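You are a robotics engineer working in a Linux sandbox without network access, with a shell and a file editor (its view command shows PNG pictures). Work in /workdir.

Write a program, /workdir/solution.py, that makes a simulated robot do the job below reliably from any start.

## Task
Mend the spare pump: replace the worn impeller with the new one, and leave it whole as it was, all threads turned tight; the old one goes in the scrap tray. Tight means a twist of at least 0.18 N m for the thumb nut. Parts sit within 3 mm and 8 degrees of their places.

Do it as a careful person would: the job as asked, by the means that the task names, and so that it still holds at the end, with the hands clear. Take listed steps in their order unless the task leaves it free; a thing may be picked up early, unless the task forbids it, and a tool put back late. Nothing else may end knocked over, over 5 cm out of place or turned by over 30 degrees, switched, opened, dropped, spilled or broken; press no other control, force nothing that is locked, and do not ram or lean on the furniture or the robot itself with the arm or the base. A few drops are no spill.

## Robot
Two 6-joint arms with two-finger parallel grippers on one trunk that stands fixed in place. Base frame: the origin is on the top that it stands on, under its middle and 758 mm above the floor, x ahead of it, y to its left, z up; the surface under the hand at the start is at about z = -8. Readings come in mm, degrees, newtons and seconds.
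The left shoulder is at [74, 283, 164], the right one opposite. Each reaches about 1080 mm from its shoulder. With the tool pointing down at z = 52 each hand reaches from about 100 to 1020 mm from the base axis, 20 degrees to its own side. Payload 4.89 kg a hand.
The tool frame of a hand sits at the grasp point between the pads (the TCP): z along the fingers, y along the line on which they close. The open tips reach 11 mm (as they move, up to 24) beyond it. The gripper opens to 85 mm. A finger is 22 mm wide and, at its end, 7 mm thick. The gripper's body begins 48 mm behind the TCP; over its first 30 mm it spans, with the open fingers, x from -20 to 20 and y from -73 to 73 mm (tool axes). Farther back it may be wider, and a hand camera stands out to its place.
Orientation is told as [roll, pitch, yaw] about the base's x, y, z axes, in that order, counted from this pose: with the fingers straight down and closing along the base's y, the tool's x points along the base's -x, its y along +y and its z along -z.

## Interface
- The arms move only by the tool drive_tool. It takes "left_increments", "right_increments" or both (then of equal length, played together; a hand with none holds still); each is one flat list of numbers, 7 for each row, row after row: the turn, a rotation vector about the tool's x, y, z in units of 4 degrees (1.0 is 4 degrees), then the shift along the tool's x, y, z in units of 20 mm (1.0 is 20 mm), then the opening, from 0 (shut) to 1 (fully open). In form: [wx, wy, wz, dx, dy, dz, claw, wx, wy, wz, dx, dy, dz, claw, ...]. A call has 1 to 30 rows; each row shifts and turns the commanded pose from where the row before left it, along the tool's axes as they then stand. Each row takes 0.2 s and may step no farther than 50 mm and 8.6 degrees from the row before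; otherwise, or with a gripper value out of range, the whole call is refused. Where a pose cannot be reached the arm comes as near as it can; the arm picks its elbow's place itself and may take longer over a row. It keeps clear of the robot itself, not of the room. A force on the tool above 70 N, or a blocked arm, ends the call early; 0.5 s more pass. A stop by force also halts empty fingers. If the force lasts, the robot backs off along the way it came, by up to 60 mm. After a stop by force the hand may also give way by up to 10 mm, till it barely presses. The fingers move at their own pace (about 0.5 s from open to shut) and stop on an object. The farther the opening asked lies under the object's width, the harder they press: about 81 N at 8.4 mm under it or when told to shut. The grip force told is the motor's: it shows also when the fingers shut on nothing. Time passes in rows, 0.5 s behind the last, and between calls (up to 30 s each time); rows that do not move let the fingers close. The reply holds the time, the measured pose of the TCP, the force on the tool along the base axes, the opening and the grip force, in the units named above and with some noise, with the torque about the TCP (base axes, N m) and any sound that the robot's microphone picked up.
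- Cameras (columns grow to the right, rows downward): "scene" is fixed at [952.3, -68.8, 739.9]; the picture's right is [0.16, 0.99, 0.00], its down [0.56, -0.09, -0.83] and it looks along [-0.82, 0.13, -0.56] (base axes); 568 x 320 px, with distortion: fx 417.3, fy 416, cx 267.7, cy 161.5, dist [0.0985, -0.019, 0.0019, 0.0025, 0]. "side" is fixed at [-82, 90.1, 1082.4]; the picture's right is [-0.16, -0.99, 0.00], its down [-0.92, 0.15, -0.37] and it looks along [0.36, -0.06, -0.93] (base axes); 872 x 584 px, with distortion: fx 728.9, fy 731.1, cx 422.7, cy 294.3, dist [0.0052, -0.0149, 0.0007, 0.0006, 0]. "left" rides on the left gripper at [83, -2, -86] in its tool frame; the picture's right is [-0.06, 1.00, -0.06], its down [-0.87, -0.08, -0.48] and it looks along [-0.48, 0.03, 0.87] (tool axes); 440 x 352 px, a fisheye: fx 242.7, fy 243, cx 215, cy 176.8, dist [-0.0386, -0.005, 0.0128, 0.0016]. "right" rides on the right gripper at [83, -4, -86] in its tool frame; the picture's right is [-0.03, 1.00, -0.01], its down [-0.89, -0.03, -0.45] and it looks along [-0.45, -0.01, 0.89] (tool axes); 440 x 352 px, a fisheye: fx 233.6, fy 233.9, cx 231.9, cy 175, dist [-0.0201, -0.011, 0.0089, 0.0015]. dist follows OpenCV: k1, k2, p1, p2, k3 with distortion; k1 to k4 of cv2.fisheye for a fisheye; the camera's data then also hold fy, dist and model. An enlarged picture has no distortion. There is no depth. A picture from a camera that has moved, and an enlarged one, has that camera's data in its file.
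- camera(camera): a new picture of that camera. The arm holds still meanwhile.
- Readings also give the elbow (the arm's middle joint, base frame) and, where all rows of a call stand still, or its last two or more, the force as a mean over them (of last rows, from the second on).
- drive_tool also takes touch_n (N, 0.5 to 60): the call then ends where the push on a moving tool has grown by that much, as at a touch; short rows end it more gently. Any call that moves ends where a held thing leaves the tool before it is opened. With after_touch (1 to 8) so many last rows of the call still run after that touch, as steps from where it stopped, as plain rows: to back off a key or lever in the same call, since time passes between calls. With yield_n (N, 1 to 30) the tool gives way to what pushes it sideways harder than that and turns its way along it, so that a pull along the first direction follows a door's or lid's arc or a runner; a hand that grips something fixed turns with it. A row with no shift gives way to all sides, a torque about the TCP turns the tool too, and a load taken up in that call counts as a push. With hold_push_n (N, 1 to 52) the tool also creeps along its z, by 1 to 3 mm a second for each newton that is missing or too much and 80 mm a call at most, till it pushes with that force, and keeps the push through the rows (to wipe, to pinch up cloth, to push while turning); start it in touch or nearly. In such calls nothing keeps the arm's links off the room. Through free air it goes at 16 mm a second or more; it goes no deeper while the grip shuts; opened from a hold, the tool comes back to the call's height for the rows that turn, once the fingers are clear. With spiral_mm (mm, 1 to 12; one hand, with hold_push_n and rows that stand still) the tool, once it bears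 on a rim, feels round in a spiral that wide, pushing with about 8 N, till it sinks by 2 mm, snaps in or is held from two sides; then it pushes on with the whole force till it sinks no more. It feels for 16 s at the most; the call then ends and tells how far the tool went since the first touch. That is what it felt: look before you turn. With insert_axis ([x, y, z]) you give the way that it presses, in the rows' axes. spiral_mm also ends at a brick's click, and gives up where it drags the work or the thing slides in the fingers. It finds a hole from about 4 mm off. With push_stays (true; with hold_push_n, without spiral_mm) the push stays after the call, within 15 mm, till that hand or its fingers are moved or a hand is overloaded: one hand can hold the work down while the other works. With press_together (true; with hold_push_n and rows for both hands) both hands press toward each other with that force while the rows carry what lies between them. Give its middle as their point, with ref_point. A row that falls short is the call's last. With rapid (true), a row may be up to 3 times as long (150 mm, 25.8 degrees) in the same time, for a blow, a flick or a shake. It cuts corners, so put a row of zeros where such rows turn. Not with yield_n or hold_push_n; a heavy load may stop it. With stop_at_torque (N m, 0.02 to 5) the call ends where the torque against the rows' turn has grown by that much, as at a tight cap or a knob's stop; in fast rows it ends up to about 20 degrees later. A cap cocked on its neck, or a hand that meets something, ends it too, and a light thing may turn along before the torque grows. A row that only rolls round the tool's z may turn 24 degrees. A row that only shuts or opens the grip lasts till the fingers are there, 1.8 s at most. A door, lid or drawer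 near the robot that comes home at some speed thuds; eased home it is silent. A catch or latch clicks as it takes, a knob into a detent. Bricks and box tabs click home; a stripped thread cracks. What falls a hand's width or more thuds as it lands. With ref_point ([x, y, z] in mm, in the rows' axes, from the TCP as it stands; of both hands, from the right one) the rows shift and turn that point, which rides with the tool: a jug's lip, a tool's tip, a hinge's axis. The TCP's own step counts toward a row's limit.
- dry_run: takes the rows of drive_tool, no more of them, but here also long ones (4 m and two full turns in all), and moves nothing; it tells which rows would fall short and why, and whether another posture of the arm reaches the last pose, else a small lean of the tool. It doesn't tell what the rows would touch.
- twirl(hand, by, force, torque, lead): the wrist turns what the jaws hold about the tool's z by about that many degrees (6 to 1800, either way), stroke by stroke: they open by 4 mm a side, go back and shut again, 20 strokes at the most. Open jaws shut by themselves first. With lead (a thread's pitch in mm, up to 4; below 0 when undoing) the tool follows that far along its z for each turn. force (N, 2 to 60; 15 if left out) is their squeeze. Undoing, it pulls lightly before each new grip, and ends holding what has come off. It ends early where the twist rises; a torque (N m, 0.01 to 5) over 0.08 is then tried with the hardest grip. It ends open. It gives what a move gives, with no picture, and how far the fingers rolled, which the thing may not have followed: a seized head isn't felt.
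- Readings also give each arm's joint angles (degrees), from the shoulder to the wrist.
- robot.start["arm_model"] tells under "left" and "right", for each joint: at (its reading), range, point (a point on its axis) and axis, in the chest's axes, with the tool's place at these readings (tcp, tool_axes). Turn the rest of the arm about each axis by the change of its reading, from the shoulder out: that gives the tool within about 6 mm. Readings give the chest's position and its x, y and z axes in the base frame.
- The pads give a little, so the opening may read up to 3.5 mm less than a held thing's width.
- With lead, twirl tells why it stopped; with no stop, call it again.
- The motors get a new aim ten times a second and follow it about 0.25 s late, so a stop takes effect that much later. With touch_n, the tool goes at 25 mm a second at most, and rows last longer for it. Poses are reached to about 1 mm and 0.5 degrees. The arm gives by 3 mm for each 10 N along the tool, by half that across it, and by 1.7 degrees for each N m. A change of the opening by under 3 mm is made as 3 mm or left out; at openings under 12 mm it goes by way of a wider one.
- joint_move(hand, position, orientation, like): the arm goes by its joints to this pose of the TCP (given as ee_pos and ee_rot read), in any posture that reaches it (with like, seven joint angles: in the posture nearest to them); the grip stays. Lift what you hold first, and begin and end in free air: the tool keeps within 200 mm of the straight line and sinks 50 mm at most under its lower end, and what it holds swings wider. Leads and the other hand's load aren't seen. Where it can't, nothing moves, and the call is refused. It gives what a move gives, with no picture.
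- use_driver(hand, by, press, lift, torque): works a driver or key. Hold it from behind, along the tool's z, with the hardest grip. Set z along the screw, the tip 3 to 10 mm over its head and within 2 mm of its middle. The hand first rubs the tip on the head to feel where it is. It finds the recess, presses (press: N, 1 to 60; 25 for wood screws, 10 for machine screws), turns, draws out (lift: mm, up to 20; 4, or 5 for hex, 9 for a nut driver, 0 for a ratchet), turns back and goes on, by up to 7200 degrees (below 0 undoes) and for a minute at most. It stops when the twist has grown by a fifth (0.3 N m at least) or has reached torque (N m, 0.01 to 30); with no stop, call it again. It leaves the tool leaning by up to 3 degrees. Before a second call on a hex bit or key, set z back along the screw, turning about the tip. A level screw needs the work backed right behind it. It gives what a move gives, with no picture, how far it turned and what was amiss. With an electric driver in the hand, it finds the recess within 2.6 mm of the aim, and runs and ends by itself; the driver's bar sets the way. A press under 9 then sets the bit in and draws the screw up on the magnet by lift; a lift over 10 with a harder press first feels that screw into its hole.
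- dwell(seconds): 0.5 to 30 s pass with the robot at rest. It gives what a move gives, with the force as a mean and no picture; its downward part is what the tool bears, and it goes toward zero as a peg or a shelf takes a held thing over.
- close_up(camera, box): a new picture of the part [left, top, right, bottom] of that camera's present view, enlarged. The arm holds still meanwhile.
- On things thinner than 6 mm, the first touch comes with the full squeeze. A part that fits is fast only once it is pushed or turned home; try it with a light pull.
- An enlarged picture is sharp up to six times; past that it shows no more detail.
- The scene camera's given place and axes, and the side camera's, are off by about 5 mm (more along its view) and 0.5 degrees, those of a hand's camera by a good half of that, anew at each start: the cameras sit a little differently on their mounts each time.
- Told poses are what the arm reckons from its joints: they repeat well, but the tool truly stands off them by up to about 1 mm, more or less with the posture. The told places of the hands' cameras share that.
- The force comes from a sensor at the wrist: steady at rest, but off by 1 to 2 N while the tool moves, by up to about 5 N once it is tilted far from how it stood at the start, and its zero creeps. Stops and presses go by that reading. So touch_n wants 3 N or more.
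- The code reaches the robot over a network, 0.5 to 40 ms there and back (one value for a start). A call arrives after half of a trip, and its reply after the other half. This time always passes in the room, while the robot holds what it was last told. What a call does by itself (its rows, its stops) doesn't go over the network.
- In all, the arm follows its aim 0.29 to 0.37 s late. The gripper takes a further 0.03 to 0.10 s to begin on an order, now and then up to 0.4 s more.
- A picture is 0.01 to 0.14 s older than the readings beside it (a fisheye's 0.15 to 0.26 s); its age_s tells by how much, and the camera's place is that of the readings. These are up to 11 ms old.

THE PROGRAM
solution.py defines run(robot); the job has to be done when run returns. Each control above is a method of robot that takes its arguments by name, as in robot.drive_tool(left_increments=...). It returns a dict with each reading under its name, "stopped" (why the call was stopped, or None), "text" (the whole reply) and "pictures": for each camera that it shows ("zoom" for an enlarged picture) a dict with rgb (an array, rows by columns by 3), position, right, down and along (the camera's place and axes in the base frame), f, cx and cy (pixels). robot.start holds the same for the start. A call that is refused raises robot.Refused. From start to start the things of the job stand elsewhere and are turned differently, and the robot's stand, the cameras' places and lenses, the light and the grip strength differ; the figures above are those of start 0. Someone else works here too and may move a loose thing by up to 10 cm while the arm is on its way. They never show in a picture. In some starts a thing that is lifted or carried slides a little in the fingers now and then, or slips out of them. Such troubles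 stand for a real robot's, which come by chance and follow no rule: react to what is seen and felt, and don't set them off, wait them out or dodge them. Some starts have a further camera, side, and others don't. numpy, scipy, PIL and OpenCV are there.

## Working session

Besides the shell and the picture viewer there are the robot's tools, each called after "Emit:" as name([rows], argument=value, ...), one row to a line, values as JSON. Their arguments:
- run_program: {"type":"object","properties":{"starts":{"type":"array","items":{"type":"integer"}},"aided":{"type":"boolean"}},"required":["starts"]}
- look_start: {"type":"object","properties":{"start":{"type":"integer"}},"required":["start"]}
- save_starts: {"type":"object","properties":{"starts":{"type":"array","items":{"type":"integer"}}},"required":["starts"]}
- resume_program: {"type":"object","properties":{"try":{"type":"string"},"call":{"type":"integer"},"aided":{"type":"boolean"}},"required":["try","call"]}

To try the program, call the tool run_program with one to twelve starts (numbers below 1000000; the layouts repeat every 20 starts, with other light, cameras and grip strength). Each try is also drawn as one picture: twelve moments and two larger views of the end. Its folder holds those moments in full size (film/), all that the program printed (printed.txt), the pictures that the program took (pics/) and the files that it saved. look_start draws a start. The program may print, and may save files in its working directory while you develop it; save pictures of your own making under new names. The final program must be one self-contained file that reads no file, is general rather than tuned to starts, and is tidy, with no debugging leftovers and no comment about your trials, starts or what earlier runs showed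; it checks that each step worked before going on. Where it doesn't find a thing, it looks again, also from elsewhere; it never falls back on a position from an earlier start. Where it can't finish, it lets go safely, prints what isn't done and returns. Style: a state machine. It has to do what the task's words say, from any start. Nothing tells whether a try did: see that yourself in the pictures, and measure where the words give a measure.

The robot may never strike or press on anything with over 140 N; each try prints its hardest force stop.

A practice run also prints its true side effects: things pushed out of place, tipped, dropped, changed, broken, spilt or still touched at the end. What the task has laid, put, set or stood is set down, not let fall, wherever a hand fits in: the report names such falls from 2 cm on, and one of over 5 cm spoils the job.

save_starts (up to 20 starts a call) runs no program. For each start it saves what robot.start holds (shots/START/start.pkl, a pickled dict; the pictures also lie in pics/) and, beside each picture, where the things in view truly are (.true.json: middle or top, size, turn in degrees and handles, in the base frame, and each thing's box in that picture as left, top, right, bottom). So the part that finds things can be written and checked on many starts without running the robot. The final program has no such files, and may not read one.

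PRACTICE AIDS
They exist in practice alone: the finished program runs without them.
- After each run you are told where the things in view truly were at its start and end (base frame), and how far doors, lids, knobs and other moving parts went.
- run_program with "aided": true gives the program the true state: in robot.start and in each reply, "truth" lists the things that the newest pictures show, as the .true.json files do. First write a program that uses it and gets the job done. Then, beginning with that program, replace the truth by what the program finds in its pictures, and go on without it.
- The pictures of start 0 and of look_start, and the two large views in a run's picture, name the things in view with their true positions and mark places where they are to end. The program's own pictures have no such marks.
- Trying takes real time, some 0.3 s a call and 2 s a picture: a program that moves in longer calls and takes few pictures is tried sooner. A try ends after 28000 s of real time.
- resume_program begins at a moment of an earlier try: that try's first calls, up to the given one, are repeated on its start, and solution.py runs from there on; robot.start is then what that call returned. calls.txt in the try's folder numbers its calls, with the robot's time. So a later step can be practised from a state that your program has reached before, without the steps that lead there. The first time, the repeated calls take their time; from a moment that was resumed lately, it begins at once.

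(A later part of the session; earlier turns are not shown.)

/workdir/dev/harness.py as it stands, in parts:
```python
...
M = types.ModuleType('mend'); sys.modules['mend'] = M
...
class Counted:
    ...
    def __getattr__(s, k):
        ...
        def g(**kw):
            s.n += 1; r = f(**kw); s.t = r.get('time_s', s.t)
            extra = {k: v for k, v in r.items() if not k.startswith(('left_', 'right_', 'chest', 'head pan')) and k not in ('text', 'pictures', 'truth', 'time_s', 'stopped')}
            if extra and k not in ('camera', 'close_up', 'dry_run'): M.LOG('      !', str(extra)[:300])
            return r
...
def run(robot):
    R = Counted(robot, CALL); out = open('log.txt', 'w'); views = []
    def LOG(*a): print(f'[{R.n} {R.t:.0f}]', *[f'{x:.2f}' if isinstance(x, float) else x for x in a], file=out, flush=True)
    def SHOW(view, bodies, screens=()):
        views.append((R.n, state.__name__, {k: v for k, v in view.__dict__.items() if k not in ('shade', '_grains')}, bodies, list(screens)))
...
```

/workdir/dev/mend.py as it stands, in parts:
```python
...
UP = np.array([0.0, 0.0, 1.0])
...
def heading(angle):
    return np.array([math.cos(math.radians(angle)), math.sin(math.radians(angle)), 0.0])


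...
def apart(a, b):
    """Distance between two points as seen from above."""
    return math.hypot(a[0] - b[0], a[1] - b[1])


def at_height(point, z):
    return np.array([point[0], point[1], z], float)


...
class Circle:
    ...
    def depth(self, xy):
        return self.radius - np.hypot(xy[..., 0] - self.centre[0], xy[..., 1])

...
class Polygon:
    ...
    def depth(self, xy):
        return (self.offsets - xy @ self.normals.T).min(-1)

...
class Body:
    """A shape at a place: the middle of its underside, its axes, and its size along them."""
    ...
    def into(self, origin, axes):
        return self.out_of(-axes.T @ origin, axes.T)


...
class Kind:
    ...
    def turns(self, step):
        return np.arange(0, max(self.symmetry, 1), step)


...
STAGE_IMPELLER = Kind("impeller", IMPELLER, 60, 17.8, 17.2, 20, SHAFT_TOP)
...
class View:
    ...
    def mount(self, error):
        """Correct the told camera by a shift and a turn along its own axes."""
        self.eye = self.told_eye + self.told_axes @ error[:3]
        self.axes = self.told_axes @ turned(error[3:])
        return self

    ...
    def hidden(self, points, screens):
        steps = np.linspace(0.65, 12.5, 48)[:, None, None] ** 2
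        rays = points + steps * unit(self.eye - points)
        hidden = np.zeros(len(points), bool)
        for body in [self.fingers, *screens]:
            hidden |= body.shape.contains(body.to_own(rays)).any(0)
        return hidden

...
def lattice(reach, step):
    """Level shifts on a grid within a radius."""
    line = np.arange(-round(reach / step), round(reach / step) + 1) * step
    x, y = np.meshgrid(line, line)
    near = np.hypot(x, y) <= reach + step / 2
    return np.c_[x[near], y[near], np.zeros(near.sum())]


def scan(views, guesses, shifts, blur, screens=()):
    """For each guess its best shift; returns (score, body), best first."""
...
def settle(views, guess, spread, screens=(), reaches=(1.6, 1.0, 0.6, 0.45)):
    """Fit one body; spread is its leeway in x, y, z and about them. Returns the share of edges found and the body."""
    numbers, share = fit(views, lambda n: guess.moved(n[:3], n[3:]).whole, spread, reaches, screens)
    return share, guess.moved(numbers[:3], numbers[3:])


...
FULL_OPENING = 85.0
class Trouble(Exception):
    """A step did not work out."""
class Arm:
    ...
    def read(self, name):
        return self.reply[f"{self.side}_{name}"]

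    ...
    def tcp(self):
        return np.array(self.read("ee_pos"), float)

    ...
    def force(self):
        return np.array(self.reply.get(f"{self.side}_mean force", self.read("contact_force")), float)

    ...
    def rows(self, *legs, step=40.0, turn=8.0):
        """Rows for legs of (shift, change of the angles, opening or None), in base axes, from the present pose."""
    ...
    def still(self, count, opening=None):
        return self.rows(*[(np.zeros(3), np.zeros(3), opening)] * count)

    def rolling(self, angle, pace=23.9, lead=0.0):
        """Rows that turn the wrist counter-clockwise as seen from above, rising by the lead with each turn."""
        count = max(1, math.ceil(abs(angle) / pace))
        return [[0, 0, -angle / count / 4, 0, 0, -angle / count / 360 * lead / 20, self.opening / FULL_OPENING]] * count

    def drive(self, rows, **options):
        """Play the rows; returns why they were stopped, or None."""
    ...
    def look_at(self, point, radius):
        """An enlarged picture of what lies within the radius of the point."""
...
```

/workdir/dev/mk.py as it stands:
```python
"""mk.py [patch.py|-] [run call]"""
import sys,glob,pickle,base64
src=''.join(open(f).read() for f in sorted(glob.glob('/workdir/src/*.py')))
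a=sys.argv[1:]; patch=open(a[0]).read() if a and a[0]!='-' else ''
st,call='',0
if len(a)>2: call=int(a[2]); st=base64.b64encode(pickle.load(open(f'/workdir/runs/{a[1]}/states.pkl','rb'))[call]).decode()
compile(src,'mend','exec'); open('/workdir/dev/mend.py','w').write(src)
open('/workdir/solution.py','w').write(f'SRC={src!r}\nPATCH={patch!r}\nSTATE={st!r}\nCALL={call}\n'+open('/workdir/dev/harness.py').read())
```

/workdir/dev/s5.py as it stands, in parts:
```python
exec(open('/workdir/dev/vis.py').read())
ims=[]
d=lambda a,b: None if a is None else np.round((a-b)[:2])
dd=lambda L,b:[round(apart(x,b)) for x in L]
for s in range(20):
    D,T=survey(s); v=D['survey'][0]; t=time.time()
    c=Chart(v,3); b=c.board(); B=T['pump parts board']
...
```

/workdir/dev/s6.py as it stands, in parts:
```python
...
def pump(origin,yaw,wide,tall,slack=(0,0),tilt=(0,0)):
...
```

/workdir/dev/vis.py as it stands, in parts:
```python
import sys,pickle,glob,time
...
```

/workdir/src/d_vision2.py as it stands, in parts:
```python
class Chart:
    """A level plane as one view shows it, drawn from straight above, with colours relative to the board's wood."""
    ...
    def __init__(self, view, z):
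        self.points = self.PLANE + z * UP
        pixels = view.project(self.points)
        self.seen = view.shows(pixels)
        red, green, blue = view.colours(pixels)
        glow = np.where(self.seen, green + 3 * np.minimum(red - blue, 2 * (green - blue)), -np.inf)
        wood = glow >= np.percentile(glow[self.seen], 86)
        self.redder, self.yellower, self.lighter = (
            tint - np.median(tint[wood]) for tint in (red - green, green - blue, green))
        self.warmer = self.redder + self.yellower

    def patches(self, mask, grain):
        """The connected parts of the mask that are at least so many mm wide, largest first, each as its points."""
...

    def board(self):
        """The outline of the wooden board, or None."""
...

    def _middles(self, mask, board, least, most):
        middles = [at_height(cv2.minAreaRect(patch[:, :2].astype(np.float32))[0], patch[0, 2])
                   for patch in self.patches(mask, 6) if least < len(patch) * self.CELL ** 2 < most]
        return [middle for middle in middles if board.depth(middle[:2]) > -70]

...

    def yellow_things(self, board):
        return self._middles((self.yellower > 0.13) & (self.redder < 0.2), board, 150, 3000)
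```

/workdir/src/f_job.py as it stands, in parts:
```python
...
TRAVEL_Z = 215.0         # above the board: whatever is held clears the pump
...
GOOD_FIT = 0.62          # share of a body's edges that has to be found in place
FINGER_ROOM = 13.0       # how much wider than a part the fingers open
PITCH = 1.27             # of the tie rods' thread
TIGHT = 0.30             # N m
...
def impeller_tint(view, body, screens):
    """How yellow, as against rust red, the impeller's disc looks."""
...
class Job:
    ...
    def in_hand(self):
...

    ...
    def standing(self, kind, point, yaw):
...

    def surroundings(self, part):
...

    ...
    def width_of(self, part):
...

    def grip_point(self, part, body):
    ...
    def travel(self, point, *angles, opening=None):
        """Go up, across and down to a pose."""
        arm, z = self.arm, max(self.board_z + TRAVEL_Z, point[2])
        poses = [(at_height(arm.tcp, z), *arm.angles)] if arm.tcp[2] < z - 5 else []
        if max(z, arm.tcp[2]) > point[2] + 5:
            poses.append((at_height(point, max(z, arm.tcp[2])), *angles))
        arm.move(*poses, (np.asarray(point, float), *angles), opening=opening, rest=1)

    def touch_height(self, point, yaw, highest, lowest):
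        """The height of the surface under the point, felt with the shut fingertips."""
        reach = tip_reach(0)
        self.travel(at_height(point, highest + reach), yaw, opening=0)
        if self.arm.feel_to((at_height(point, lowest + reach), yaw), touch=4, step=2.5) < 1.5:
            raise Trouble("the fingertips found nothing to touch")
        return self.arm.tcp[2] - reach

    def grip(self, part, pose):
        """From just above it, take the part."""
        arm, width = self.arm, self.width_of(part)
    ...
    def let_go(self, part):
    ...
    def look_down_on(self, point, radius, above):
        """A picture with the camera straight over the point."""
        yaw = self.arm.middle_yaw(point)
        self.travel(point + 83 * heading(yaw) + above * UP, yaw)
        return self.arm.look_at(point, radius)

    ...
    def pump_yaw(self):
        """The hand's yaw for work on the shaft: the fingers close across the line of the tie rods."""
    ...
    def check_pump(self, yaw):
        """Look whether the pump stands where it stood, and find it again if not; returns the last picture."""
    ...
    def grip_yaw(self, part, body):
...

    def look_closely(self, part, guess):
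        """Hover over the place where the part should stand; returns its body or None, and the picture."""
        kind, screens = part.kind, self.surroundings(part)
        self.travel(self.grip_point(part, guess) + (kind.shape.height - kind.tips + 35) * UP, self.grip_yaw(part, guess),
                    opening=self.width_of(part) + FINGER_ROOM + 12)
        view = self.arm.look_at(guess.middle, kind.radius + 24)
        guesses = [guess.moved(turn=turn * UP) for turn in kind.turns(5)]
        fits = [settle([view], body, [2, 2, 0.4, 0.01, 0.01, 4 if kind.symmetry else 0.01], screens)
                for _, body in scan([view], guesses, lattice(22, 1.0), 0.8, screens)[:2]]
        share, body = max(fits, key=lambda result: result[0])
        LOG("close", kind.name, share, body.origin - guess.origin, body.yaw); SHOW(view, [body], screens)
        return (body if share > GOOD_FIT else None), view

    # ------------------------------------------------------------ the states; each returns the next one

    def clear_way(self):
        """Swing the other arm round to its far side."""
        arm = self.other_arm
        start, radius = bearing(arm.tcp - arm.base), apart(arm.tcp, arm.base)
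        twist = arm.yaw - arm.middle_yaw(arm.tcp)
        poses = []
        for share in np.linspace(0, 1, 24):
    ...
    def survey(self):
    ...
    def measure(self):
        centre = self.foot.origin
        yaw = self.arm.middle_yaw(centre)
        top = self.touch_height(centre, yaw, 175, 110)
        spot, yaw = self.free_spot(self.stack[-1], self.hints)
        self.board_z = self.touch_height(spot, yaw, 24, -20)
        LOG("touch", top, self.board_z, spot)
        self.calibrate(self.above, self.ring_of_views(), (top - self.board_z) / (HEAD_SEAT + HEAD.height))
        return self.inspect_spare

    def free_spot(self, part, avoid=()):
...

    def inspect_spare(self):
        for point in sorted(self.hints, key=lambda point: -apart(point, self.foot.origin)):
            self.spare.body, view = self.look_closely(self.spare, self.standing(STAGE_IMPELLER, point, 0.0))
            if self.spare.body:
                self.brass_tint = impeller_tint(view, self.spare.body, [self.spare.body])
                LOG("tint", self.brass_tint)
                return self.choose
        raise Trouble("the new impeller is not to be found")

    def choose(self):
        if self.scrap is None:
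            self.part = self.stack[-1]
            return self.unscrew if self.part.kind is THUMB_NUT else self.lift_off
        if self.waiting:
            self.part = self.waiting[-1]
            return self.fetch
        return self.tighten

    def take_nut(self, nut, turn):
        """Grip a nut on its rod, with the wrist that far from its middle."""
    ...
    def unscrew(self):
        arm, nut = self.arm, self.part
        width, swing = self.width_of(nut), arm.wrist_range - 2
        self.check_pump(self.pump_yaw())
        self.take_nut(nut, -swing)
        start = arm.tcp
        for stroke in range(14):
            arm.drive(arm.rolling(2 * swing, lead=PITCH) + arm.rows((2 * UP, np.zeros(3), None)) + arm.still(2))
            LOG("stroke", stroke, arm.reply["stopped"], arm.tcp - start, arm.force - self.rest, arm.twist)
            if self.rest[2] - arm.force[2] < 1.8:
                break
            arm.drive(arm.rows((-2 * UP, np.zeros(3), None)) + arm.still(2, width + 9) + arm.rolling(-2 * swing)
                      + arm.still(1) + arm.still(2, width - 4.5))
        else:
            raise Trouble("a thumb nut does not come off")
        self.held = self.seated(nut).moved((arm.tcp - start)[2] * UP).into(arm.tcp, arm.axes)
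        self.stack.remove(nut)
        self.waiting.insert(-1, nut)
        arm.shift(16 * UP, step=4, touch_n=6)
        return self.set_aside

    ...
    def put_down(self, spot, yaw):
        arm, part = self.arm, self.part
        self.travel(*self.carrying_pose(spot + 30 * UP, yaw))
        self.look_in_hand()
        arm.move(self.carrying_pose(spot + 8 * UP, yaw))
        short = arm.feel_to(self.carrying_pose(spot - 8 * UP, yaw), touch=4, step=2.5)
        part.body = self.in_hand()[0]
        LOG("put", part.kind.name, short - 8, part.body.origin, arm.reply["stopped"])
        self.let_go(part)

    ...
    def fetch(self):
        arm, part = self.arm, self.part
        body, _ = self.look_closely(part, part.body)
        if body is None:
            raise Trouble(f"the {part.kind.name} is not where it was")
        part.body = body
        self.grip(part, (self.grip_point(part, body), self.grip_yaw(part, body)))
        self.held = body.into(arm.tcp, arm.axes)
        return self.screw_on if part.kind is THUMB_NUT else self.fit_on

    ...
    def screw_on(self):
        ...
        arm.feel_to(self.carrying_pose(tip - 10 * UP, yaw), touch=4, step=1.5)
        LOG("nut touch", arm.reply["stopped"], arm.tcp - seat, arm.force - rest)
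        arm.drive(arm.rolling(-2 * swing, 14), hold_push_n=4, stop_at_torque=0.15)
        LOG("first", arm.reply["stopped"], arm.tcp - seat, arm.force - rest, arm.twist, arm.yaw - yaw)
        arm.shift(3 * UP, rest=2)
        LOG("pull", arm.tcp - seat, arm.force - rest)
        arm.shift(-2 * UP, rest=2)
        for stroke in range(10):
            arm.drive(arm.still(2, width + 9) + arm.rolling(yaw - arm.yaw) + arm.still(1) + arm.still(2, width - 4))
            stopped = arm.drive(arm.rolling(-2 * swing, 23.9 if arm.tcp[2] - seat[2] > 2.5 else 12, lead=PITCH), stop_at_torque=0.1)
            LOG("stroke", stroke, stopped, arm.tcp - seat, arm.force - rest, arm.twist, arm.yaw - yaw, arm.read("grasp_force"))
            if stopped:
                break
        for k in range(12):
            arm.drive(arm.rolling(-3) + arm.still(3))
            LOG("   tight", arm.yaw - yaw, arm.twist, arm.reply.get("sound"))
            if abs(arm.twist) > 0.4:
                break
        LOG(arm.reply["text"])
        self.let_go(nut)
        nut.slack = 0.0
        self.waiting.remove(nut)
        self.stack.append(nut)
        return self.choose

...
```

```bash
cd /workdir; cat runs/014_start9/log.txt
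```

```text
[0 0] == clear_way 
[1 6]       ! {"right joints allow a turn about the tool's z of": [170.0, -170.0]}
[1 6] == survey 
[2 10]       ! {"left joints allow a turn about the tool's z of": [220.0, -130.0]}
[4 12]       ! {"left joints allow a turn about the tool's z of": [170.0, -170.0]}
[5 12] == measure 
[6 17]       ! {"left joints allow a turn about the tool's z of": [170.0, -170.0]}
[7 20]       ! {"left joints allow a turn about the tool's z of": [170.0, -170.0], 'stopped in row 12 (left hand)': "the force on the tool changed by as much as was asked; the commanded pose now lies on the row's line, as far along as the tool got"}
[8 24]       ! {"left joints allow a turn about the tool's z of": [170.0, -170.0]}
[9 26]       ! {"left joints allow a turn about the tool's z of": [170.0, -170.0], 'stopped in row 9 (left hand)': "the force on the tool changed by as much as was asked; the commanded pose now lies on the row's line, as far along as the tool got"}
[9 26] touch 151.09 6.49 [274.73  86.23   0.  ]
[10 30]       ! {"left joints allow a turn about the tool's z of": [50.0, -290.0]}
[12 33]       ! {"left joints allow a turn about the tool's z of": [170.0, -170.0]}
[14 36]       ! {"left joints allow a turn about the tool's z of": [290.0, -50.0]}
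[15 36] calib 0.88 [319.07 -28.45   6.49] 102.32 0.26 [1.04 1.03] [ 0.3  -2.83 -8.39 -0.11 -0.08 -0.17] [0.27 0.51]
[15 36] == inspect_spare 
[16 44]       ! {"left joints allow a turn about the tool's z of": [110.0, -230.0]}
[17 44] close impeller 0.79 [-6.69  3.68  0.08] 35.55
[17 44] tint 0.27
[17 44] == choose 
[17 44] == unscrew thumb nut
[18 48]       ! {"left joints allow a turn about the tool's z of": [140.0, -200.0]}
[19 48] pump 0.88 [ 1.16 -0.48  0.04] -0.06
[20 50]       ! {"left joints allow a turn about the tool's z of": [80.0, -260.0]}
[22 52]       ! {"left joints allow a turn about the tool's z of": [260.0, -80.0]}
[23 52] pump again 0.85 [319.22 -28.29   6.4 ] 102.31
[24 57]       ! {"left joints allow a turn about the tool's z of": [0.0, -340.0]}
[25 58]       ! {"left joints allow a turn about the tool's z of": [0.0, -340.0]}
[26 60]       ! {"left joints allow a turn about the tool's z of": [0.0, -340.0]}
[27 61]       ! {"left joints allow a turn about the tool's z of": [0.0, -340.0]}
[27 61] nut gripped [0.12 0.07 0.02] [-0.75 -0.3   0.46] -0.33 92.10
[28 65]       ! {"left joints allow a turn about the tool's z of": [340.0, 0.0]}
[28 65] stroke 0 None [ 0.  -0.1  1. ] [ 0.86 -0.93 -5.98] 0.03
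[29 70]       ! {"left joints allow a turn about the tool's z of": [0.0, -340.0]}
[30 74]       ! {"left joints allow a turn about the tool's z of": [340.0, 0.0]}
[30 74] stroke 1 None [ 0.  -0.3  2.5] [ 1.   -0.53 -6.08] 0.04
[31 80]       ! {"left joints allow a turn about the tool's z of": [0.0, -340.0]}
[32 84]       ! {"left joints allow a turn about the tool's z of": [340.0, 0.0]}
[32 84] stroke 2 None [ 0.  -0.1  3.5] [ 1.47 -0.53 -6.04] 0.04
[33 89]       ! {"left joints allow a turn about the tool's z of": [0.0, -340.0]}
[34 93]       ! {"left joints allow a turn about the tool's z of": [340.0, 0.0]}
[34 93] stroke 3 None [-0.2  0.2  4.7] [ 0.21 -0.84 -6.43] 0.02
[35 98]       ! {"left joints allow a turn about the tool's z of": [0.0, -340.0]}
[36 102]       ! {"left joints allow a turn about the tool's z of": [340.0, 0.0]}
[36 102] stroke 4 None [ 0.  -0.1  6.9] [ 0.73 -0.97 -5.99] 0.02
[37 108]       ! {"left joints allow a turn about the tool's z of": [0.0, -340.0]}
[38 112]       ! {"left joints allow a turn about the tool's z of": [340.0, 0.0]}
[38 112] stroke 5 None [-0.1 -0.3  8.1] [ 1.3  -0.56 -5.94] 0.04
[39 117]       ! {"left joints allow a turn about the tool's z of": [0.0, -340.0]}
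[40 121]       ! {"left joints allow a turn about the tool's z of": [340.0, 0.0]}
[40 121] stroke 6 None [ 0.  -0.2  8.9] [ 1.11 -0.58 -6.05] 0.03
[41 126]       ! {"left joints allow a turn about the tool's z of": [0.0, -340.0]}
[42 130]       ! {"left joints allow a turn about the tool's z of": [340.0, 0.0]}
[42 130] stroke 7 None [-0.2  0.  12.6] [ 0.02 -0.36 -1.09] -0.01
[43 132]       ! {"left joints allow a turn about the tool's z of": [340.0, 0.0]}
[43 132] == set_aside thumb nut
[44 136]       ! {"left joints allow a turn about the tool's z of": [170.0, -170.0]}
[45 136] in hand thumb nut 0.82 [ 0.56 -0.09  0.6 ] [ 0.63 -0.17 29.12] 0.29 -0.00
[46 136]       ! {"left joints allow a turn about the tool's z of": [170.0, -170.0]}
[47 138]       ! {"left joints allow a turn about the tool's z of": [170.0, -170.0], 'stopped in row 5 (left hand)': "the force on the tool changed by as much as was asked; the commanded pose now lies on the row's line, as far along as the tool got"}
[47 138] put thumb nut 1.89 [309.33 101.75   8.37] stopped in row 5 (left hand): the force on the tool changed by as much as was asked; the commanded pose now lies on the row's line, as far along as the tool got
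[48 139]       ! {"left joints allow a turn about the tool's z of": [170.0, -170.0]}
[48 139] == choose thumb nut
[48 139] == fetch thumb nut
[49 143]       ! {"left joints allow a turn about the tool's z of": [130.0, -210.0]}
[50 143] close thumb nut 0.81 [ 0.55 -0.28  0.03] -55.69
[51 144]       ! {"left joints allow a turn about the tool's z of": [130.0, -210.0]}
[52 145]       ! {"left joints allow a turn about the tool's z of": [130.0, -210.0]}
[53 146]       ! {"left joints allow a turn about the tool's z of": [130.0, -210.0]}
[53 146] Traceback (most recent call last):
  File "solution.py", line 46, in run
    state = job.step(state) if hasattr(job, 'step') else state()
                                                         ~~~~~^^
  File "mend", line 1094, in fetch
  File "mend", line 808, in grip
mend.Trouble: the fingers did not close on the thumb nut
```

```bash
cd /workdir; for s in 17 19; do echo "--- $s"; grep -v ' ! ' runs/014_start$s/log.txt | cut -c1-150 | grep -v '^left_\|^right_\|^chest' | sed 's/stopped in row \([0-9]*\) (left hand)/row\1/'; done; grep -h ' ! ' runs/014_start*/log.txt | sed 's/.*\], //' | grep -v 'joints allow' | sed 's/row [0-9]*//' | sort | uniq -c
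```

```text
--- 17
[0 0] == clear_way 
[1 7] == survey 
[5 13] == measure 
[9 28] touch 132.59 6.29 [238.93 -68.4    0.  ]
[15 38] calib 0.85 [315.1   -7.75   6.29] 118.98 0.05 [0.93 0.9 ] [-2.06 -0.57 -0.34  0.14  0.07 -0.15] [2.02 1.46]
[15 38] == inspect_spare 
[17 46] close impeller 0.78 [-6.19  2.22  0.15] 19.73
[17 46] tint 0.35
[17 46] == choose 
[17 46] == unscrew thumb nut
[19 50] pump 0.90 [ 0.11 -0.21  0.09] 0.08
[23 57] nut gripped [ 0.01  0.45 -0.19] [0.17 0.29 0.23] 0.27 61.20
[24 61] stroke 0 None [-0.1  0.   1.4] [ 1.42  2.   -4.98] -0.01
[26 71] stroke 1 None [-0.3 -0.3  1.9] [ 0.64 -0.85 -6.63] -0.02
[28 80] stroke 2 None [-0.2 -0.4  3.1] [ 0.28 -1.35 -6.35] 0.00
[30 90] stroke 3 None [-0.4 -0.4  4.7] [ 0.48 -0.91 -3.77] -0.01
[32 100] stroke 4 None [ 0.  -0.4  6.2] [ 0.21 -0.59 -6.74] -0.02
[34 109] stroke 5 None [-0.2 -0.4  7.3] [ 1.17 -1.04 -6.84] 0.00
[36 119] stroke 6 None [-0.3 -0.3 11.1] [-0.24 -0.4  -1.28] -0.01
[37 120] == set_aside thumb nut
[39 124] in hand thumb nut 0.79 [-0.08  0.24  0.32] [ 0.21 -0.02 28.14] 0.21 -0.00
[41 127] put thumb nut 2.57 [225.02 -47.3    8.86] row5: the force on the tool changed by as much as was asked; the commanded 
[42 128] == choose thumb nut
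[42 128] == fetch thumb nut
[44 131] close thumb nut 0.82 [ 0.79 -0.47 -0.03] -61.12
[47 135] == screw_on thumb nut
[49 139] pump 0.86 [-0.21  0.2   0.06] 0.03
[51 143] in hand thumb nut 0.81 [-0.79  0.59 -0.27] [-0.41  0.27 27.87] 0.54 -0.00
[53 146] nut touch row8: the force on the tool changed by as much as was asked; the commanded pose now lies on the row's line,
[54 152] first None [-0.48  0.82  5.91] [-3.41  2.48  4.09] 0.01 -334.26
[55 153] pull [-0.48  0.82  6.01] [-2.58  0.54 -3.95]
[58 164] stroke 0 None [0.42 0.12 4.71] [-0.31 -0.12  0.29] 0.01 -333.86 20.00
[60 172] stroke 1 None [0.22 0.32 3.61] [-0.31 -0.52  0.29] 0.00 -333.96 21.60
[62 181] stroke 2 None [-0.08  0.02  2.31] [-0.71  0.68  3.09] 0.02 -334.36 21.10
[64 194] stroke 3 None [-0.08  0.22  0.81] [ 0.49 -0.32 -2.51] -0.01 -333.96 19.30
[66 203] stroke 4 None [-0.18  0.22  1.81] [-0.71 -0.22  2.69] 0.01 -333.96 20.30
[68 216] stroke 5 None [-0.08  0.22 -0.69] [ 0.39 -0.02 -2.41] -0.02 -333.96 19.00
[70 226] stroke 6 row17: the torque grew by the amount asked; the commanded pose is now the measured one [-0.38  0.92  0.51] [
[71 227]    tight -181.06 0.05 None
[72 229]    tight -183.96 0.06 None
[73 230]    tight -186.96 0.06 None
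[74 232]    tight -190.06 0.06 None
[75 233]    tight -192.96 0.06 None
[76 235]    tight -195.96 0.07 None
[77 236]    tight -199.06 0.08 None
[78 238]    tight -201.96 0.09 None
[79 239]    tight -204.86 0.10 None
[80 241]    tight -207.86 0.09 None
[81 242]    tight -210.86 0.11 None
[82 244]    tight -213.66 0.12 None
[82 244] time_s: 243.7
left joints allow a turn about the tool's z of: [120.0, -220.0]
[83 245] == choose thumb nut
[83 245] == tighten thumb nut
[85 248] pump 0.83 [-0.19 -0.02 -0.02] 0.14
--- 19
[0 0] == clear_way 
[1 6] == survey 
[5 13] == measure 
[9 28] touch 132.39 2.69 [ 225.4  -118.78    0.  ]
[15 38] calib 0.84 [ 321.34 -109.58    2.69] 102.29 0.17 [0.99 0.93] [-5.48 -3.49 -1.06  0.06  0.28  0.12] [0.57 0.56]
[15 38] == inspect_spare 
[17 46] close impeller 0.76 [-1.4  -2.54 -0.02] 49.81
[17 46] tint 0.28
[17 46] == choose 
[17 46] == unscrew thumb nut
[19 49] pump 0.86 [ 0.15 -0.25  0.09] -0.05
[23 57] nut gripped [-0.48  0.3   0.66] [-0.36 -0.01  0.21] -0.42 60.00
[24 61] stroke 0 None [ 0.3 -0.1  0.9] [ 0.54 -0.44 -6.14] 0.02
[26 71] stroke 1 None [ 0.2 -0.2  2.3] [ 0.48 -0.61 -5.94] 0.02
[28 80] stroke 2 None [ 0.4 -0.5  3.2] [ 0.94 -0.16 -6.06] 0.03
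[30 90] stroke 3 None [ 0.  -0.1  4.8] [-0.31 -0.4  -4.32] 0.02
[32 100] stroke 4 None [ 0.2 -0.2  6.2] [ 0.54 -0.66 -6.27] 0.03
[34 109] stroke 5 None [ 0.  -0.3  7.5] [ 0.59 -0.47 -6.89] 0.01
[36 119] stroke 6 None [-0.1  0.3  9.2] [ 0.64 -0.53 -5.75] 0.03
[38 128] stroke 7 None [-0.1  0.2 12.8] [-0.15  0.25 -1.24] 0.00
[39 130] == set_aside thumb nut
[41 134] in hand thumb nut 0.80 [0.39 0.07 0.42] [ 1.01 -0.21 29.13] 0.47 -0.00
[43 136] put thumb nut 2.78 [ 221.77 -140.      5.46] row5: the force on the tool changed by as much as was asked; the command
[44 137] == choose thumb nut
[44 137] == fetch thumb nut
[46 141] close thumb nut 0.80 [ 1.03 -1.19  0.18] -77.51
[49 145] == screw_on thumb nut
[51 148] pump 0.87 [-0.25  0.41 -0.02] 0.03
[53 153] in hand thumb nut 0.79 [-0.2   0.16 -0.33] [ 0.15  0.25 27.4 ] 0.87 0.00
[55 156] nut touch row8: the force on the tool changed by as much as was asked; the commanded pose now lies on the row's line,
[56 162] first None [-0.9   0.22  6.37] [-2.53  2.32  4.14] 0.03 -334.18
[57 163] pull [-0.9   0.22  6.37] [-2.14  1.32 -3.68]
[60 174] stroke 0 None [ 0.2  -0.28  5.37] [-0.43  0.82  3.44] 0.02 -334.18 28.10
[62 183] stroke 1 None [ 0.1  -0.28  3.87] [-0.43  0.32  2.74] 0.01 -334.08 29.30
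[64 192] stroke 2 None [ 0.2  -0.18  2.77] [-0.53  0.22  3.54] 0.02 -333.88 28.50
[66 204] stroke 3 None [ 0.1  -0.08  0.77] [ 0.37 -0.08 -2.16] 0.00 -333.98 33.40
[68 214] stroke 4 None [ 0.2  -0.18  1.97] [-0.43  0.42  2.74] -0.01 -333.98 33.60
[70 226] stroke 5 None [ 0.7  -0.28 -0.33] [0.77 0.52 0.54] -0.02 -333.88 27.60
[72 235] stroke 6 row7: the torque grew by the amount asked; the commanded pose is now the measured one [-0.4  -0.08  1.37] [ 
[73 236]    tight -74.08 0.03 None
[74 238]    tight -77.28 0.07 None
[75 239]    tight -80.28 0.08 None
[76 240]    tight -83.08 0.13 None
[77 242]    tight -86.18 0.10 None
[78 243]    tight -88.98 0.11 None
[79 245]    tight -91.88 0.14 None
[80 246]    tight -94.98 0.15 None
[81 248]    tight -97.98 0.18 None
[82 249]    tight -100.78 0.13 None
[83 251]    tight -103.88 0.31 None
[84 252]    tight -106.78 0.23 None
[84 252] time_s: 252.0
left joints allow a turn about the tool's z of: [230.0, -110.0]
[85 253] == choose thumb nut
[85 253] == tighten thumb nut
[87 256] pump 0.84 [0.17 0.1  0.12] -0.00
     11 'stopped in  (left hand)': "the force on the tool changed by as much as was asked; the commanded pose now lies on the row's line, as far along as the tool got"}
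      2 'stopped in  (left hand)': 'the torque grew by the amount asked; the commanded pose is now the measured one'}
```

View /workdir/runs/014_start9/film.png

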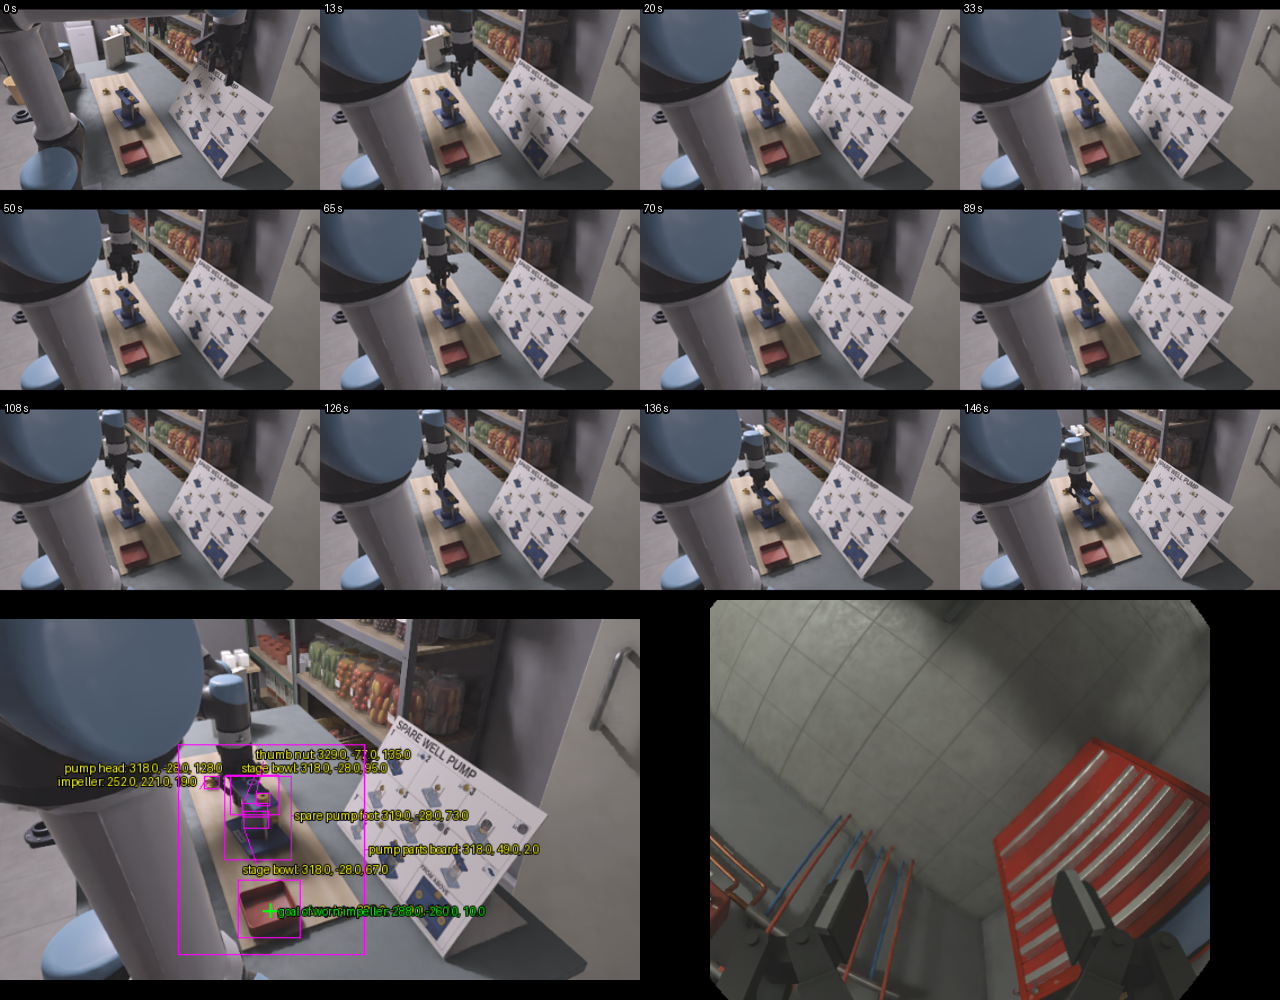

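```bash
cd /workdir && python3 - <<'E'
s=open('src/d_vision2.py').read()
s=s.replace("        self.points = self.PLANE + z * UP\n","        self.view, self.points = view, self.PLANE + z * UP\n")
s=s.replace("for patch in self.patches(mask, 6) if","for patch in self.patches(mask, 12) if")
a=s.index("    def yellow_things")
s=s[:a]+'''    def odd_things(self, board, known):
        """Middles of whatever shows besides the known bodies."""
        edgy = sum(np.hypot(*np.gradient(tint)) for tint in (self.lighter, self.warmer)) > 0.09
        mask = (edgy | (self.warmer < -0.5) | (self.yellower > 0.15)) & self.seen & (board.depth(self.points[..., :2]) > -110)
        mask[mask] = ~self.view.hidden(self.points[mask], known)
        return self._middles(mask, board, 250, 14000)


'''
open('src/d_vision2.py','w').write(s)
E
cat > dev/s8.py <<'E'
__name__='x'
exec(open('/workdir/dev/s6.py').read())
R=pickle.load(open('dev/pumps.pkl','rb'))
for s in range(19):
    D,T=survey(s); o,y,S,sl,m,ti=R[s]; b=Chart(D['survey'][0],3).board(); t=time.time()
    known=pump(o,y,S[0],S[2],sl,ti).whole+[Body(TRAY,at_height(T['scrap']['top'],o[2]),np.eye(3),np.ones(3))]
    print(s,[[(round(apart(p,T['impeller']['centre'])),round(b.depth(p[:2]))) for p in Chart(D[k][0].mount(m),o[2]+10).odd_things(b,known)] for k in('survey','impfar')],round(time.time()-t,1))
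E
python3 dev/s8.py; python3 dev/s5.py 2>&1 | tail -1
```

```text
0 [[(5, 115), (395, -62), (186, -66)], [(293, 2), (8, 116), (206, 16), (382, -54), (289, -24), (158, -42), (381, 19), (252, 112), (226, 43), (500, -1), (137, 88), (159, -44), (295, 115), (185, -64), (437, -67), (199, 52), (82, 81), (445, 23)]] 0.6
1 [[(538, -65), (425, -68), (3, 96), (221, -26), (295, -37), (253, -22)], [(272, 80), (544, -64), (279, -64), (3, 95), (195, 11), (321, -34), (252, 0), (187, 5)]] 0.6
2 [[(7, 118), (297, -54), (222, -45)], [(461, -67), (352, 62), (238, -69), (234, -32), (1, 115), (260, 4), (338, -33), (273, -41)]] 0.5
3 [[(586, -65), (461, -66), (7, 76), (206, -37), (224, -43), (174, -3), (327, -69), (330, -34)], [(384, 55), (263, -18), (1, 77), (257, -62), (233, -27), (329, -33), (443, -37)]] 0.5
4 [[(599, -53), (487, -67), (8, 65)], [(410, 53), (259, -3), (0, 63), (274, 44), (540, -35), (405, -33)]] 0.5
5 [[(1, 98), (148, -49)], [(397, -14), (2, 96), (221, -3), (325, -59), (491, -31), (195, -58), (107, 73), (485, -51), (141, 11), (283, -53), (150, -51)]] 0.5
6 [[(4, 87), (218, -46)], [(429, -61), (262, -28), (303, 15), (205, -1), (0, 86), (330, -58), (230, -58), (342, 3), (173, 33)]] 0.5
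7 [[(8, 106), (298, -66)], [(226, -63), (253, -54), (0, 107), (386, -64), (459, 67), (314, -61), (238, 6)]] 0.6
8 [[(619, -39), (503, -59), (9, 57), (149, -7), (285, 15), (369, -28)], [(451, 39), (294, -12), (0, 57), (202, -32), (545, 13), (584, 17), (449, 7), (162, -1)]] 0.5
9 [[(9, 57)], [(252, 19), (563, -5), (441, 91), (1, 57), (268, 67), (405, 80)]] 0.4
10 [[(559, -63), (437, -62), (13, 83), (209, -51), (212, -7), (306, -29), (181, -57)], [(315, 25), (242, -37), (324, 63), (526, -46), (445, -52), (394, 80), (1, 76), (171, -52), (196, 27), (319, -26), (473, 12), (266, -1)]] 0.6
11 [[(8, 79)], [(246, -10), (1, 82), (315, -53), (370, 80), (190, 23), (382, -10), (183, -63)]] 0.4
12 [[(5, 112), (353, -40)], [(283, 59), (455, 30), (259, -36), (375, 43), (1, 110), (321, 96), (327, 85), (193, -19)]] 0.5
13 [[(515, -38), (393, -49), (2, 116), (330, 86), (255, -20), (418, -5)], [(287, -54), (218, -64), (399, -10), (1, 116), (480, -35), (159, -38), (322, 59), (188, 3), (160, -2)]] 0.6
14 [[(424, -46), (301, -44), (1, 92), (210, -40)], [(343, -9), (214, -34), (5, 93), (209, -39), (64, 91), (300, -63), (425, -66), (164, 11), (129, 18), (259, -7), (217, -15), (213, -41)]] 0.6
15 [[(495, -57), (374, -64), (6, 112), (538, -62)], [(453, -43), (284, -38), (371, -48), (299, 26), (489, -43), (1, 111), (183, 14), (233, 35), (232, -28)]] 0.6
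16 [[(472, -68), (3, 69), (226, -47), (345, 1)], [(387, 43), (483, -69), (258, -41), (363, -54), (2, 67), (196, -1)]] 0.6
17 [[(11, 58), (174, 6), (323, -43), (325, 10)], [(270, 15), (438, 76), (1, 55), (371, 106), (482, 63), (319, 100), (183, -4)]] 0.4
18 [[(6, 108), (193, -37), (269, 92), (145, -15), (355, -66)], [(318, 55), (216, -43), (1, 106), (219, -39), (352, 105), (357, -68), (477, 27), (222, -3), (484, 23), (178, -5)]] 0.5
AttributeError: 'Chart' object has no attribute 'yellow_things'
```

```bash
cd /workdir && python3 - <<'E'
s=open('src/d_vision2.py').read()
s=s.replace("def _middles(self, mask, board, least, most):","def _middles(self, mask, board, least, most, grain=6):").replace("self.patches(mask, 12)","self.patches(mask, grain)")
a=s.index("    def odd_things")
s=s[:a]+'''    def yellow_things(self, board):
        return self._middles((self.yellower > 0.13) & (self.redder < 0.2), board, 150, 3000)

    def odd_things(self, board, known):
        """Middles of whatever shows besides the known bodies."""
        edgy = sum(np.hypot(*np.gradient(tint)) for tint in (self.lighter, self.warmer)) > 0.09
        mask = (edgy & (self.lighter > -1.1)) | (self.warmer < -0.5) | (self.yellower > 0.15)
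        depth = board.depth(self.points[..., :2])
        mask = (mask | ((depth > 8) & (self.warmer < -0.14) & (self.lighter > -1.1))) & self.seen & (depth > -110)
        mask[mask] = ~self.view.hidden(self.points[mask], known)
        return self._middles(mask, board, 250, 14000, grain=12)


'''
open('src/d_vision2.py','w').write(s)

s=open('src/f_job.py').read()
s=s.replace("opening=opening, rest=1)","opening=opening, rest=2)")
s=s.replace('''            raise Trouble("the fingertips found nothing to touch")
''','''            raise Trouble("the fingertips found nothing to touch")
        z = self.arm.tcp[2]
        self.arm.drive(self.arm.still(6), hold_push_n=3)
        LOG("touch", z - reach, self.arm.tcp[2] - reach, self.arm.force)
''')
s=s.replace('''        part.body = self.in_hand()[0]
        LOG("put", part.kind.name, short - 8, part.body.origin, arm.reply["stopped"])''','''        f = arm.force
        arm.drive(arm.still(6), hold_push_n=3)
        part.body = self.in_hand()[0]
        LOG("put", part.kind.name, short - 8, f, part.body.origin - spot, arm.force)''')
a=s.index("    def look_closely"); b=s.index("    # ------------------------------------------------------------ the states")
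s=s[:a]+'''    def recognise(self, part, view, point, reach):
        """The part's body if the view shows it standing within reach of the point, else None."""
        kind, screens = part.kind, self.surroundings(part)
        guesses = [self.standing(kind, point, turn) for turn in kind.turns(5)]
        fits = [settle([view], body, [2, 2, 0.4, 0.01, 0.01, 4 if kind.symmetry else 0.01], screens)
                for _, body in scan([view], guesses, lattice(reach, 1.0), 0.8, screens)[:2]]
        share, body = max(fits, key=lambda result: result[0])
        LOG("recognise", kind.name, share, body.origin - at_height(point, self.board_z), body.yaw); SHOW(view, [body], screens)
        return body if share > GOOD_FIT else None

    def look_closely(self, part):
        """Hover over the place where the part was last seen; returns the picture if it is there, else None."""
        kind, body = part.kind, part.body
        self.travel(self.grip_point(part, body) + (kind.shape.height - kind.tips + 35) * UP, self.grip_yaw(part, body),
                    opening=self.width_of(part) + FINGER_ROOM + 12)
        view = self.arm.look_at(body.middle, kind.radius + 24)
        seen = self.recognise(part, view, body.origin, 22)
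        part.body = seen or body
        return seen and view

    def search(self, part):
        """Look for the part from above, first round its last place, then all along the board."""
        last, corners = part.body.origin, self.board.corners
        ends = max(((corners[k] + corners[k + 1], corners[k - 1] + corners[k - 2]) for k in (0, 1)), key=lambda pair: apart(*pair))
        stations = [(ends[0] * share + ends[1] * (1 - share)) / 2 for share in (0.2, 0.5, 0.75)]
        for station in [last, *sorted(stations, key=lambda station: apart(station, last))]:
            view = self.look_down_on(at_height(station, self.board_z), 210, TRAVEL_Z + 30)
            points = Chart(view, self.board_z + 10).odd_things(self.board, self.surroundings(part))
            LOG("search", station, np.round(points))
            for point in sorted(points, key=lambda point: apart(point, last) - 3 * min(self.board.depth(point[:2]), 0))[:4]:
                body = self.recognise(part, self.arm.look_at(point, part.kind.radius + 30), point, 24)
                if body:
                    part.body = body
                    return
        raise Trouble(f"the {part.kind.name} is not to be found")

    def go_to(self, part):
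        """Hover over a loose part, wherever it is by now; returns the picture of it."""
        for _ in range(3):
            view = self.look_closely(part)
            if view:
                return view
            self.search(part)
        raise Trouble(f"the {part.kind.name} cannot be made out")

'''+s[b:]
s=s.replace("        self.travel(point + 83 * heading(yaw) + above * UP, yaw)\n","        self.travel(point + 83 * heading(yaw) + above * UP, yaw, opening=None if self.held else FULL_OPENING)\n")
a=s.index("    def inspect_spare"); b=s.index("    def choose")
s=s[:a]+'''    def inspect_spare(self):
        hint = max(self.hints, key=lambda point: apart(point, self.foot.origin), default=self.foot.origin)
        self.spare.body = self.standing(STAGE_IMPELLER, hint, 0.0)
        self.search(self.spare)
        view = self.go_to(self.spare)
        self.brass_tint = impeller_tint(view, self.spare.body, [self.spare.body])
        LOG("tint", self.brass_tint)
        return self.choose

'''+s[b:]
s=s.replace('''        body, _ = self.look_closely(part, part.body)
        if body is None:
            raise Trouble(f"the {part.kind.name} is not where it was")
        part.body = body
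        self.grip(part, (self.grip_point(part, body), self.grip_yaw(part, body)))
        self.held = body.into(arm.tcp, arm.axes)
''','''        self.go_to(part)
        try:
            self.grip(part, (self.grip_point(part, part.body), self.grip_yaw(part, part.body)))
        except Trouble as trouble:
            LOG("trouble", trouble)
            return self.fetch
        self.held = part.body.into(arm.tcp, arm.axes)
''')
s=s.replace("arm.rows((2 * UP,","arm.rows((2.5 * UP,").replace("arm.rows((-2 * UP,","arm.rows((-2.5 * UP,").replace("arm.force[2] < 1.8","arm.force[2] < 2.8")
s=s.replace('''arm.still(2, width + 9) + arm.rolling(-2 * swing)
                      + arm.still(1) + arm.still(2, width - 4.5))''','''arm.still(1, width + 9) + arm.rolling(-2 * swing)
                      + arm.still(1) + arm.still(1, width - 4.5))''')
s=s.replace("arm.still(2, width + 9) + arm.rolling(yaw - arm.yaw) + arm.still(1) + arm.still(2, width - 4)","arm.still(1, width + 9) + arm.rolling(yaw - arm.yaw) + arm.still(1) + arm.still(1, width - 6)")
s=s.replace("23.9 if arm.tcp[2] - seat[2] > 2.5 else 12, ","")
s=s.replace('''        for k in range(12):
            arm.drive(arm.rolling(-3) + arm.still(3))
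            LOG("   tight", arm.yaw - yaw, arm.twist, arm.reply.get("sound"))
            if abs(arm.twist) > 0.4:
                break
        LOG(arm.reply["text"])
''','')
s=s.replace('''        self.check_pump(self.pump_yaw())
        return None
''','''        arm = self.arm
        self.check_pump(self.pump_yaw())
        for nut in self.stack[-2:] * 2:
            self.take_nut(nut, 150)
            yaw = arm.yaw
            stopped = arm.drive(arm.rolling(-150, 5), stop_at_torque=TIGHT)
            t = arm.twist
            arm.drive(arm.still(3))
            LOG("tight", stopped, arm.yaw - yaw, t, arm.twist)
            self.let_go(nut)
        self.check_pump(self.pump_yaw())
        return None
''')
s=s.replace("        return self.inspect_spare\n","        self.above = None\n        return self.inspect_spare\n")
open('src/f_job.py','w').write(s)
s=open('dev/harness.py').read()
s=s.replace("('left_', 'right_', 'chest', 'head pan')","('left_', 'right_', 'chest', 'head pan', 'left joints', 'right joints', 'stopped')")
s=s.replace("f'{x:.2f}' if isinstance(x, float) else x","f'{x:.2f}' if isinstance(x, float) else x.replace('stopped in ', '').replace(' (left hand)', '').replace('the force on the tool changed by as much as was asked', 'touch').replace('the torque grew by the amount asked', 'torque').split('; the commanded')[0] if isinstance(x, str) else x")
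s=s.replace("            if extra and","            if r.get('stopped') and 'as was asked' not in r['stopped'] and 'amount asked' not in r['stopped']: M.LOG('      !!', r['stopped'])\n            if extra and")
open('dev/harness.py','w').write(s)
E
python3 dev/s8.py | cut -c1-170 | head -8
cat > dev/p_torque.py <<'E'
_choose=Job.choose
def choose(self):
    if abs(self.foot.origin[0]-318)>8 or self.foot.scale[2]>.95: return _choose(self)
    arm=self.arm
    def steps(d,n,lim):
        out=[]; y=arm.yaw
        for k in range(n):
            arm.drive(arm.rolling(d)+arm.still(3)); out.append(f'{arm.yaw-y:.0f}:{arm.twist:.2f}')
            if abs(arm.twist)>lim: break
        LOG(d,' '.join(out),arm.read('grasp_force'))
    for nut in self.stack[-2:]:
        self.part=nut
        for k in range(3):
            self.take_nut(nut,160); y=arm.yaw
            st=arm.drive(arm.rolling(-320,lead=PITCH),stop_at_torque=.12); LOG('run',st,arm.yaw-y,arm.twist); self.let_go(nut)
            if st: break
        nut.slack=0
    for nut in self.stack[-2:]:
        self.take_nut(nut,100); y=arm.yaw
        st=arm.drive(arm.rolling(-150,5),stop_at_torque=.3); LOG('tight',st,arm.yaw-y,arm.twist); self.let_go(nut)
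    LOG(arm.reply['text'][:900])
    nut=self.stack[-2]
    self.take_nut(nut,100); steps(5,6,2); steps(-5,8,.5); steps(-10,20,2.5); self.let_go(nut)
    self.check_pump(self.pump_yaw())
Job.choose=choose
E
python3 dev/mk.py dev/p_torque.py
```

```text
0 [[(5, 115), (395, -60), (186, -66)], [(233, -1), (8, 116), (382, -51), (158, -42), (252, 112), (378, 21), (185, -64), (137, 87), (448, 8), (198, 53)]] 0.6
1 [[(538, -65), (425, -68), (3, 96), (295, -37)], [(272, 80), (544, -63), (430, -56), (276, -64), (3, 95), (442, 16), (195, 11)]] 0.6
2 [[(7, 118), (222, -45)], [(458, -66), (352, 62), (224, -27), (1, 115), (260, 4)]] 0.5
3 [[(586, -65), (461, -66), (7, 76), (204, -36), (174, -3), (327, -69), (330, -34)], [(384, 55), (239, -5), (1, 77), (329, -33), (481, 52)]] 0.4
4 [[(599, -53), (487, -67), (8, 65)], [(410, 53), (256, -2), (0, 63), (274, 45), (540, -35)]] 0.5
5 [[(1, 98), (148, -49)], [(6, 91), (414, -25), (379, -3), (141, 7), (150, -51)]] 0.5
6 [[(4, 87), (218, -46)], [(251, -23), (0, 86), (424, -47), (330, -58), (185, 0), (230, -58), (342, 3), (434, 15)]] 0.5
7 [[(8, 106), (298, -66)], [(527, -70), (0, 107), (246, -45), (416, 36)]] 0.5
```

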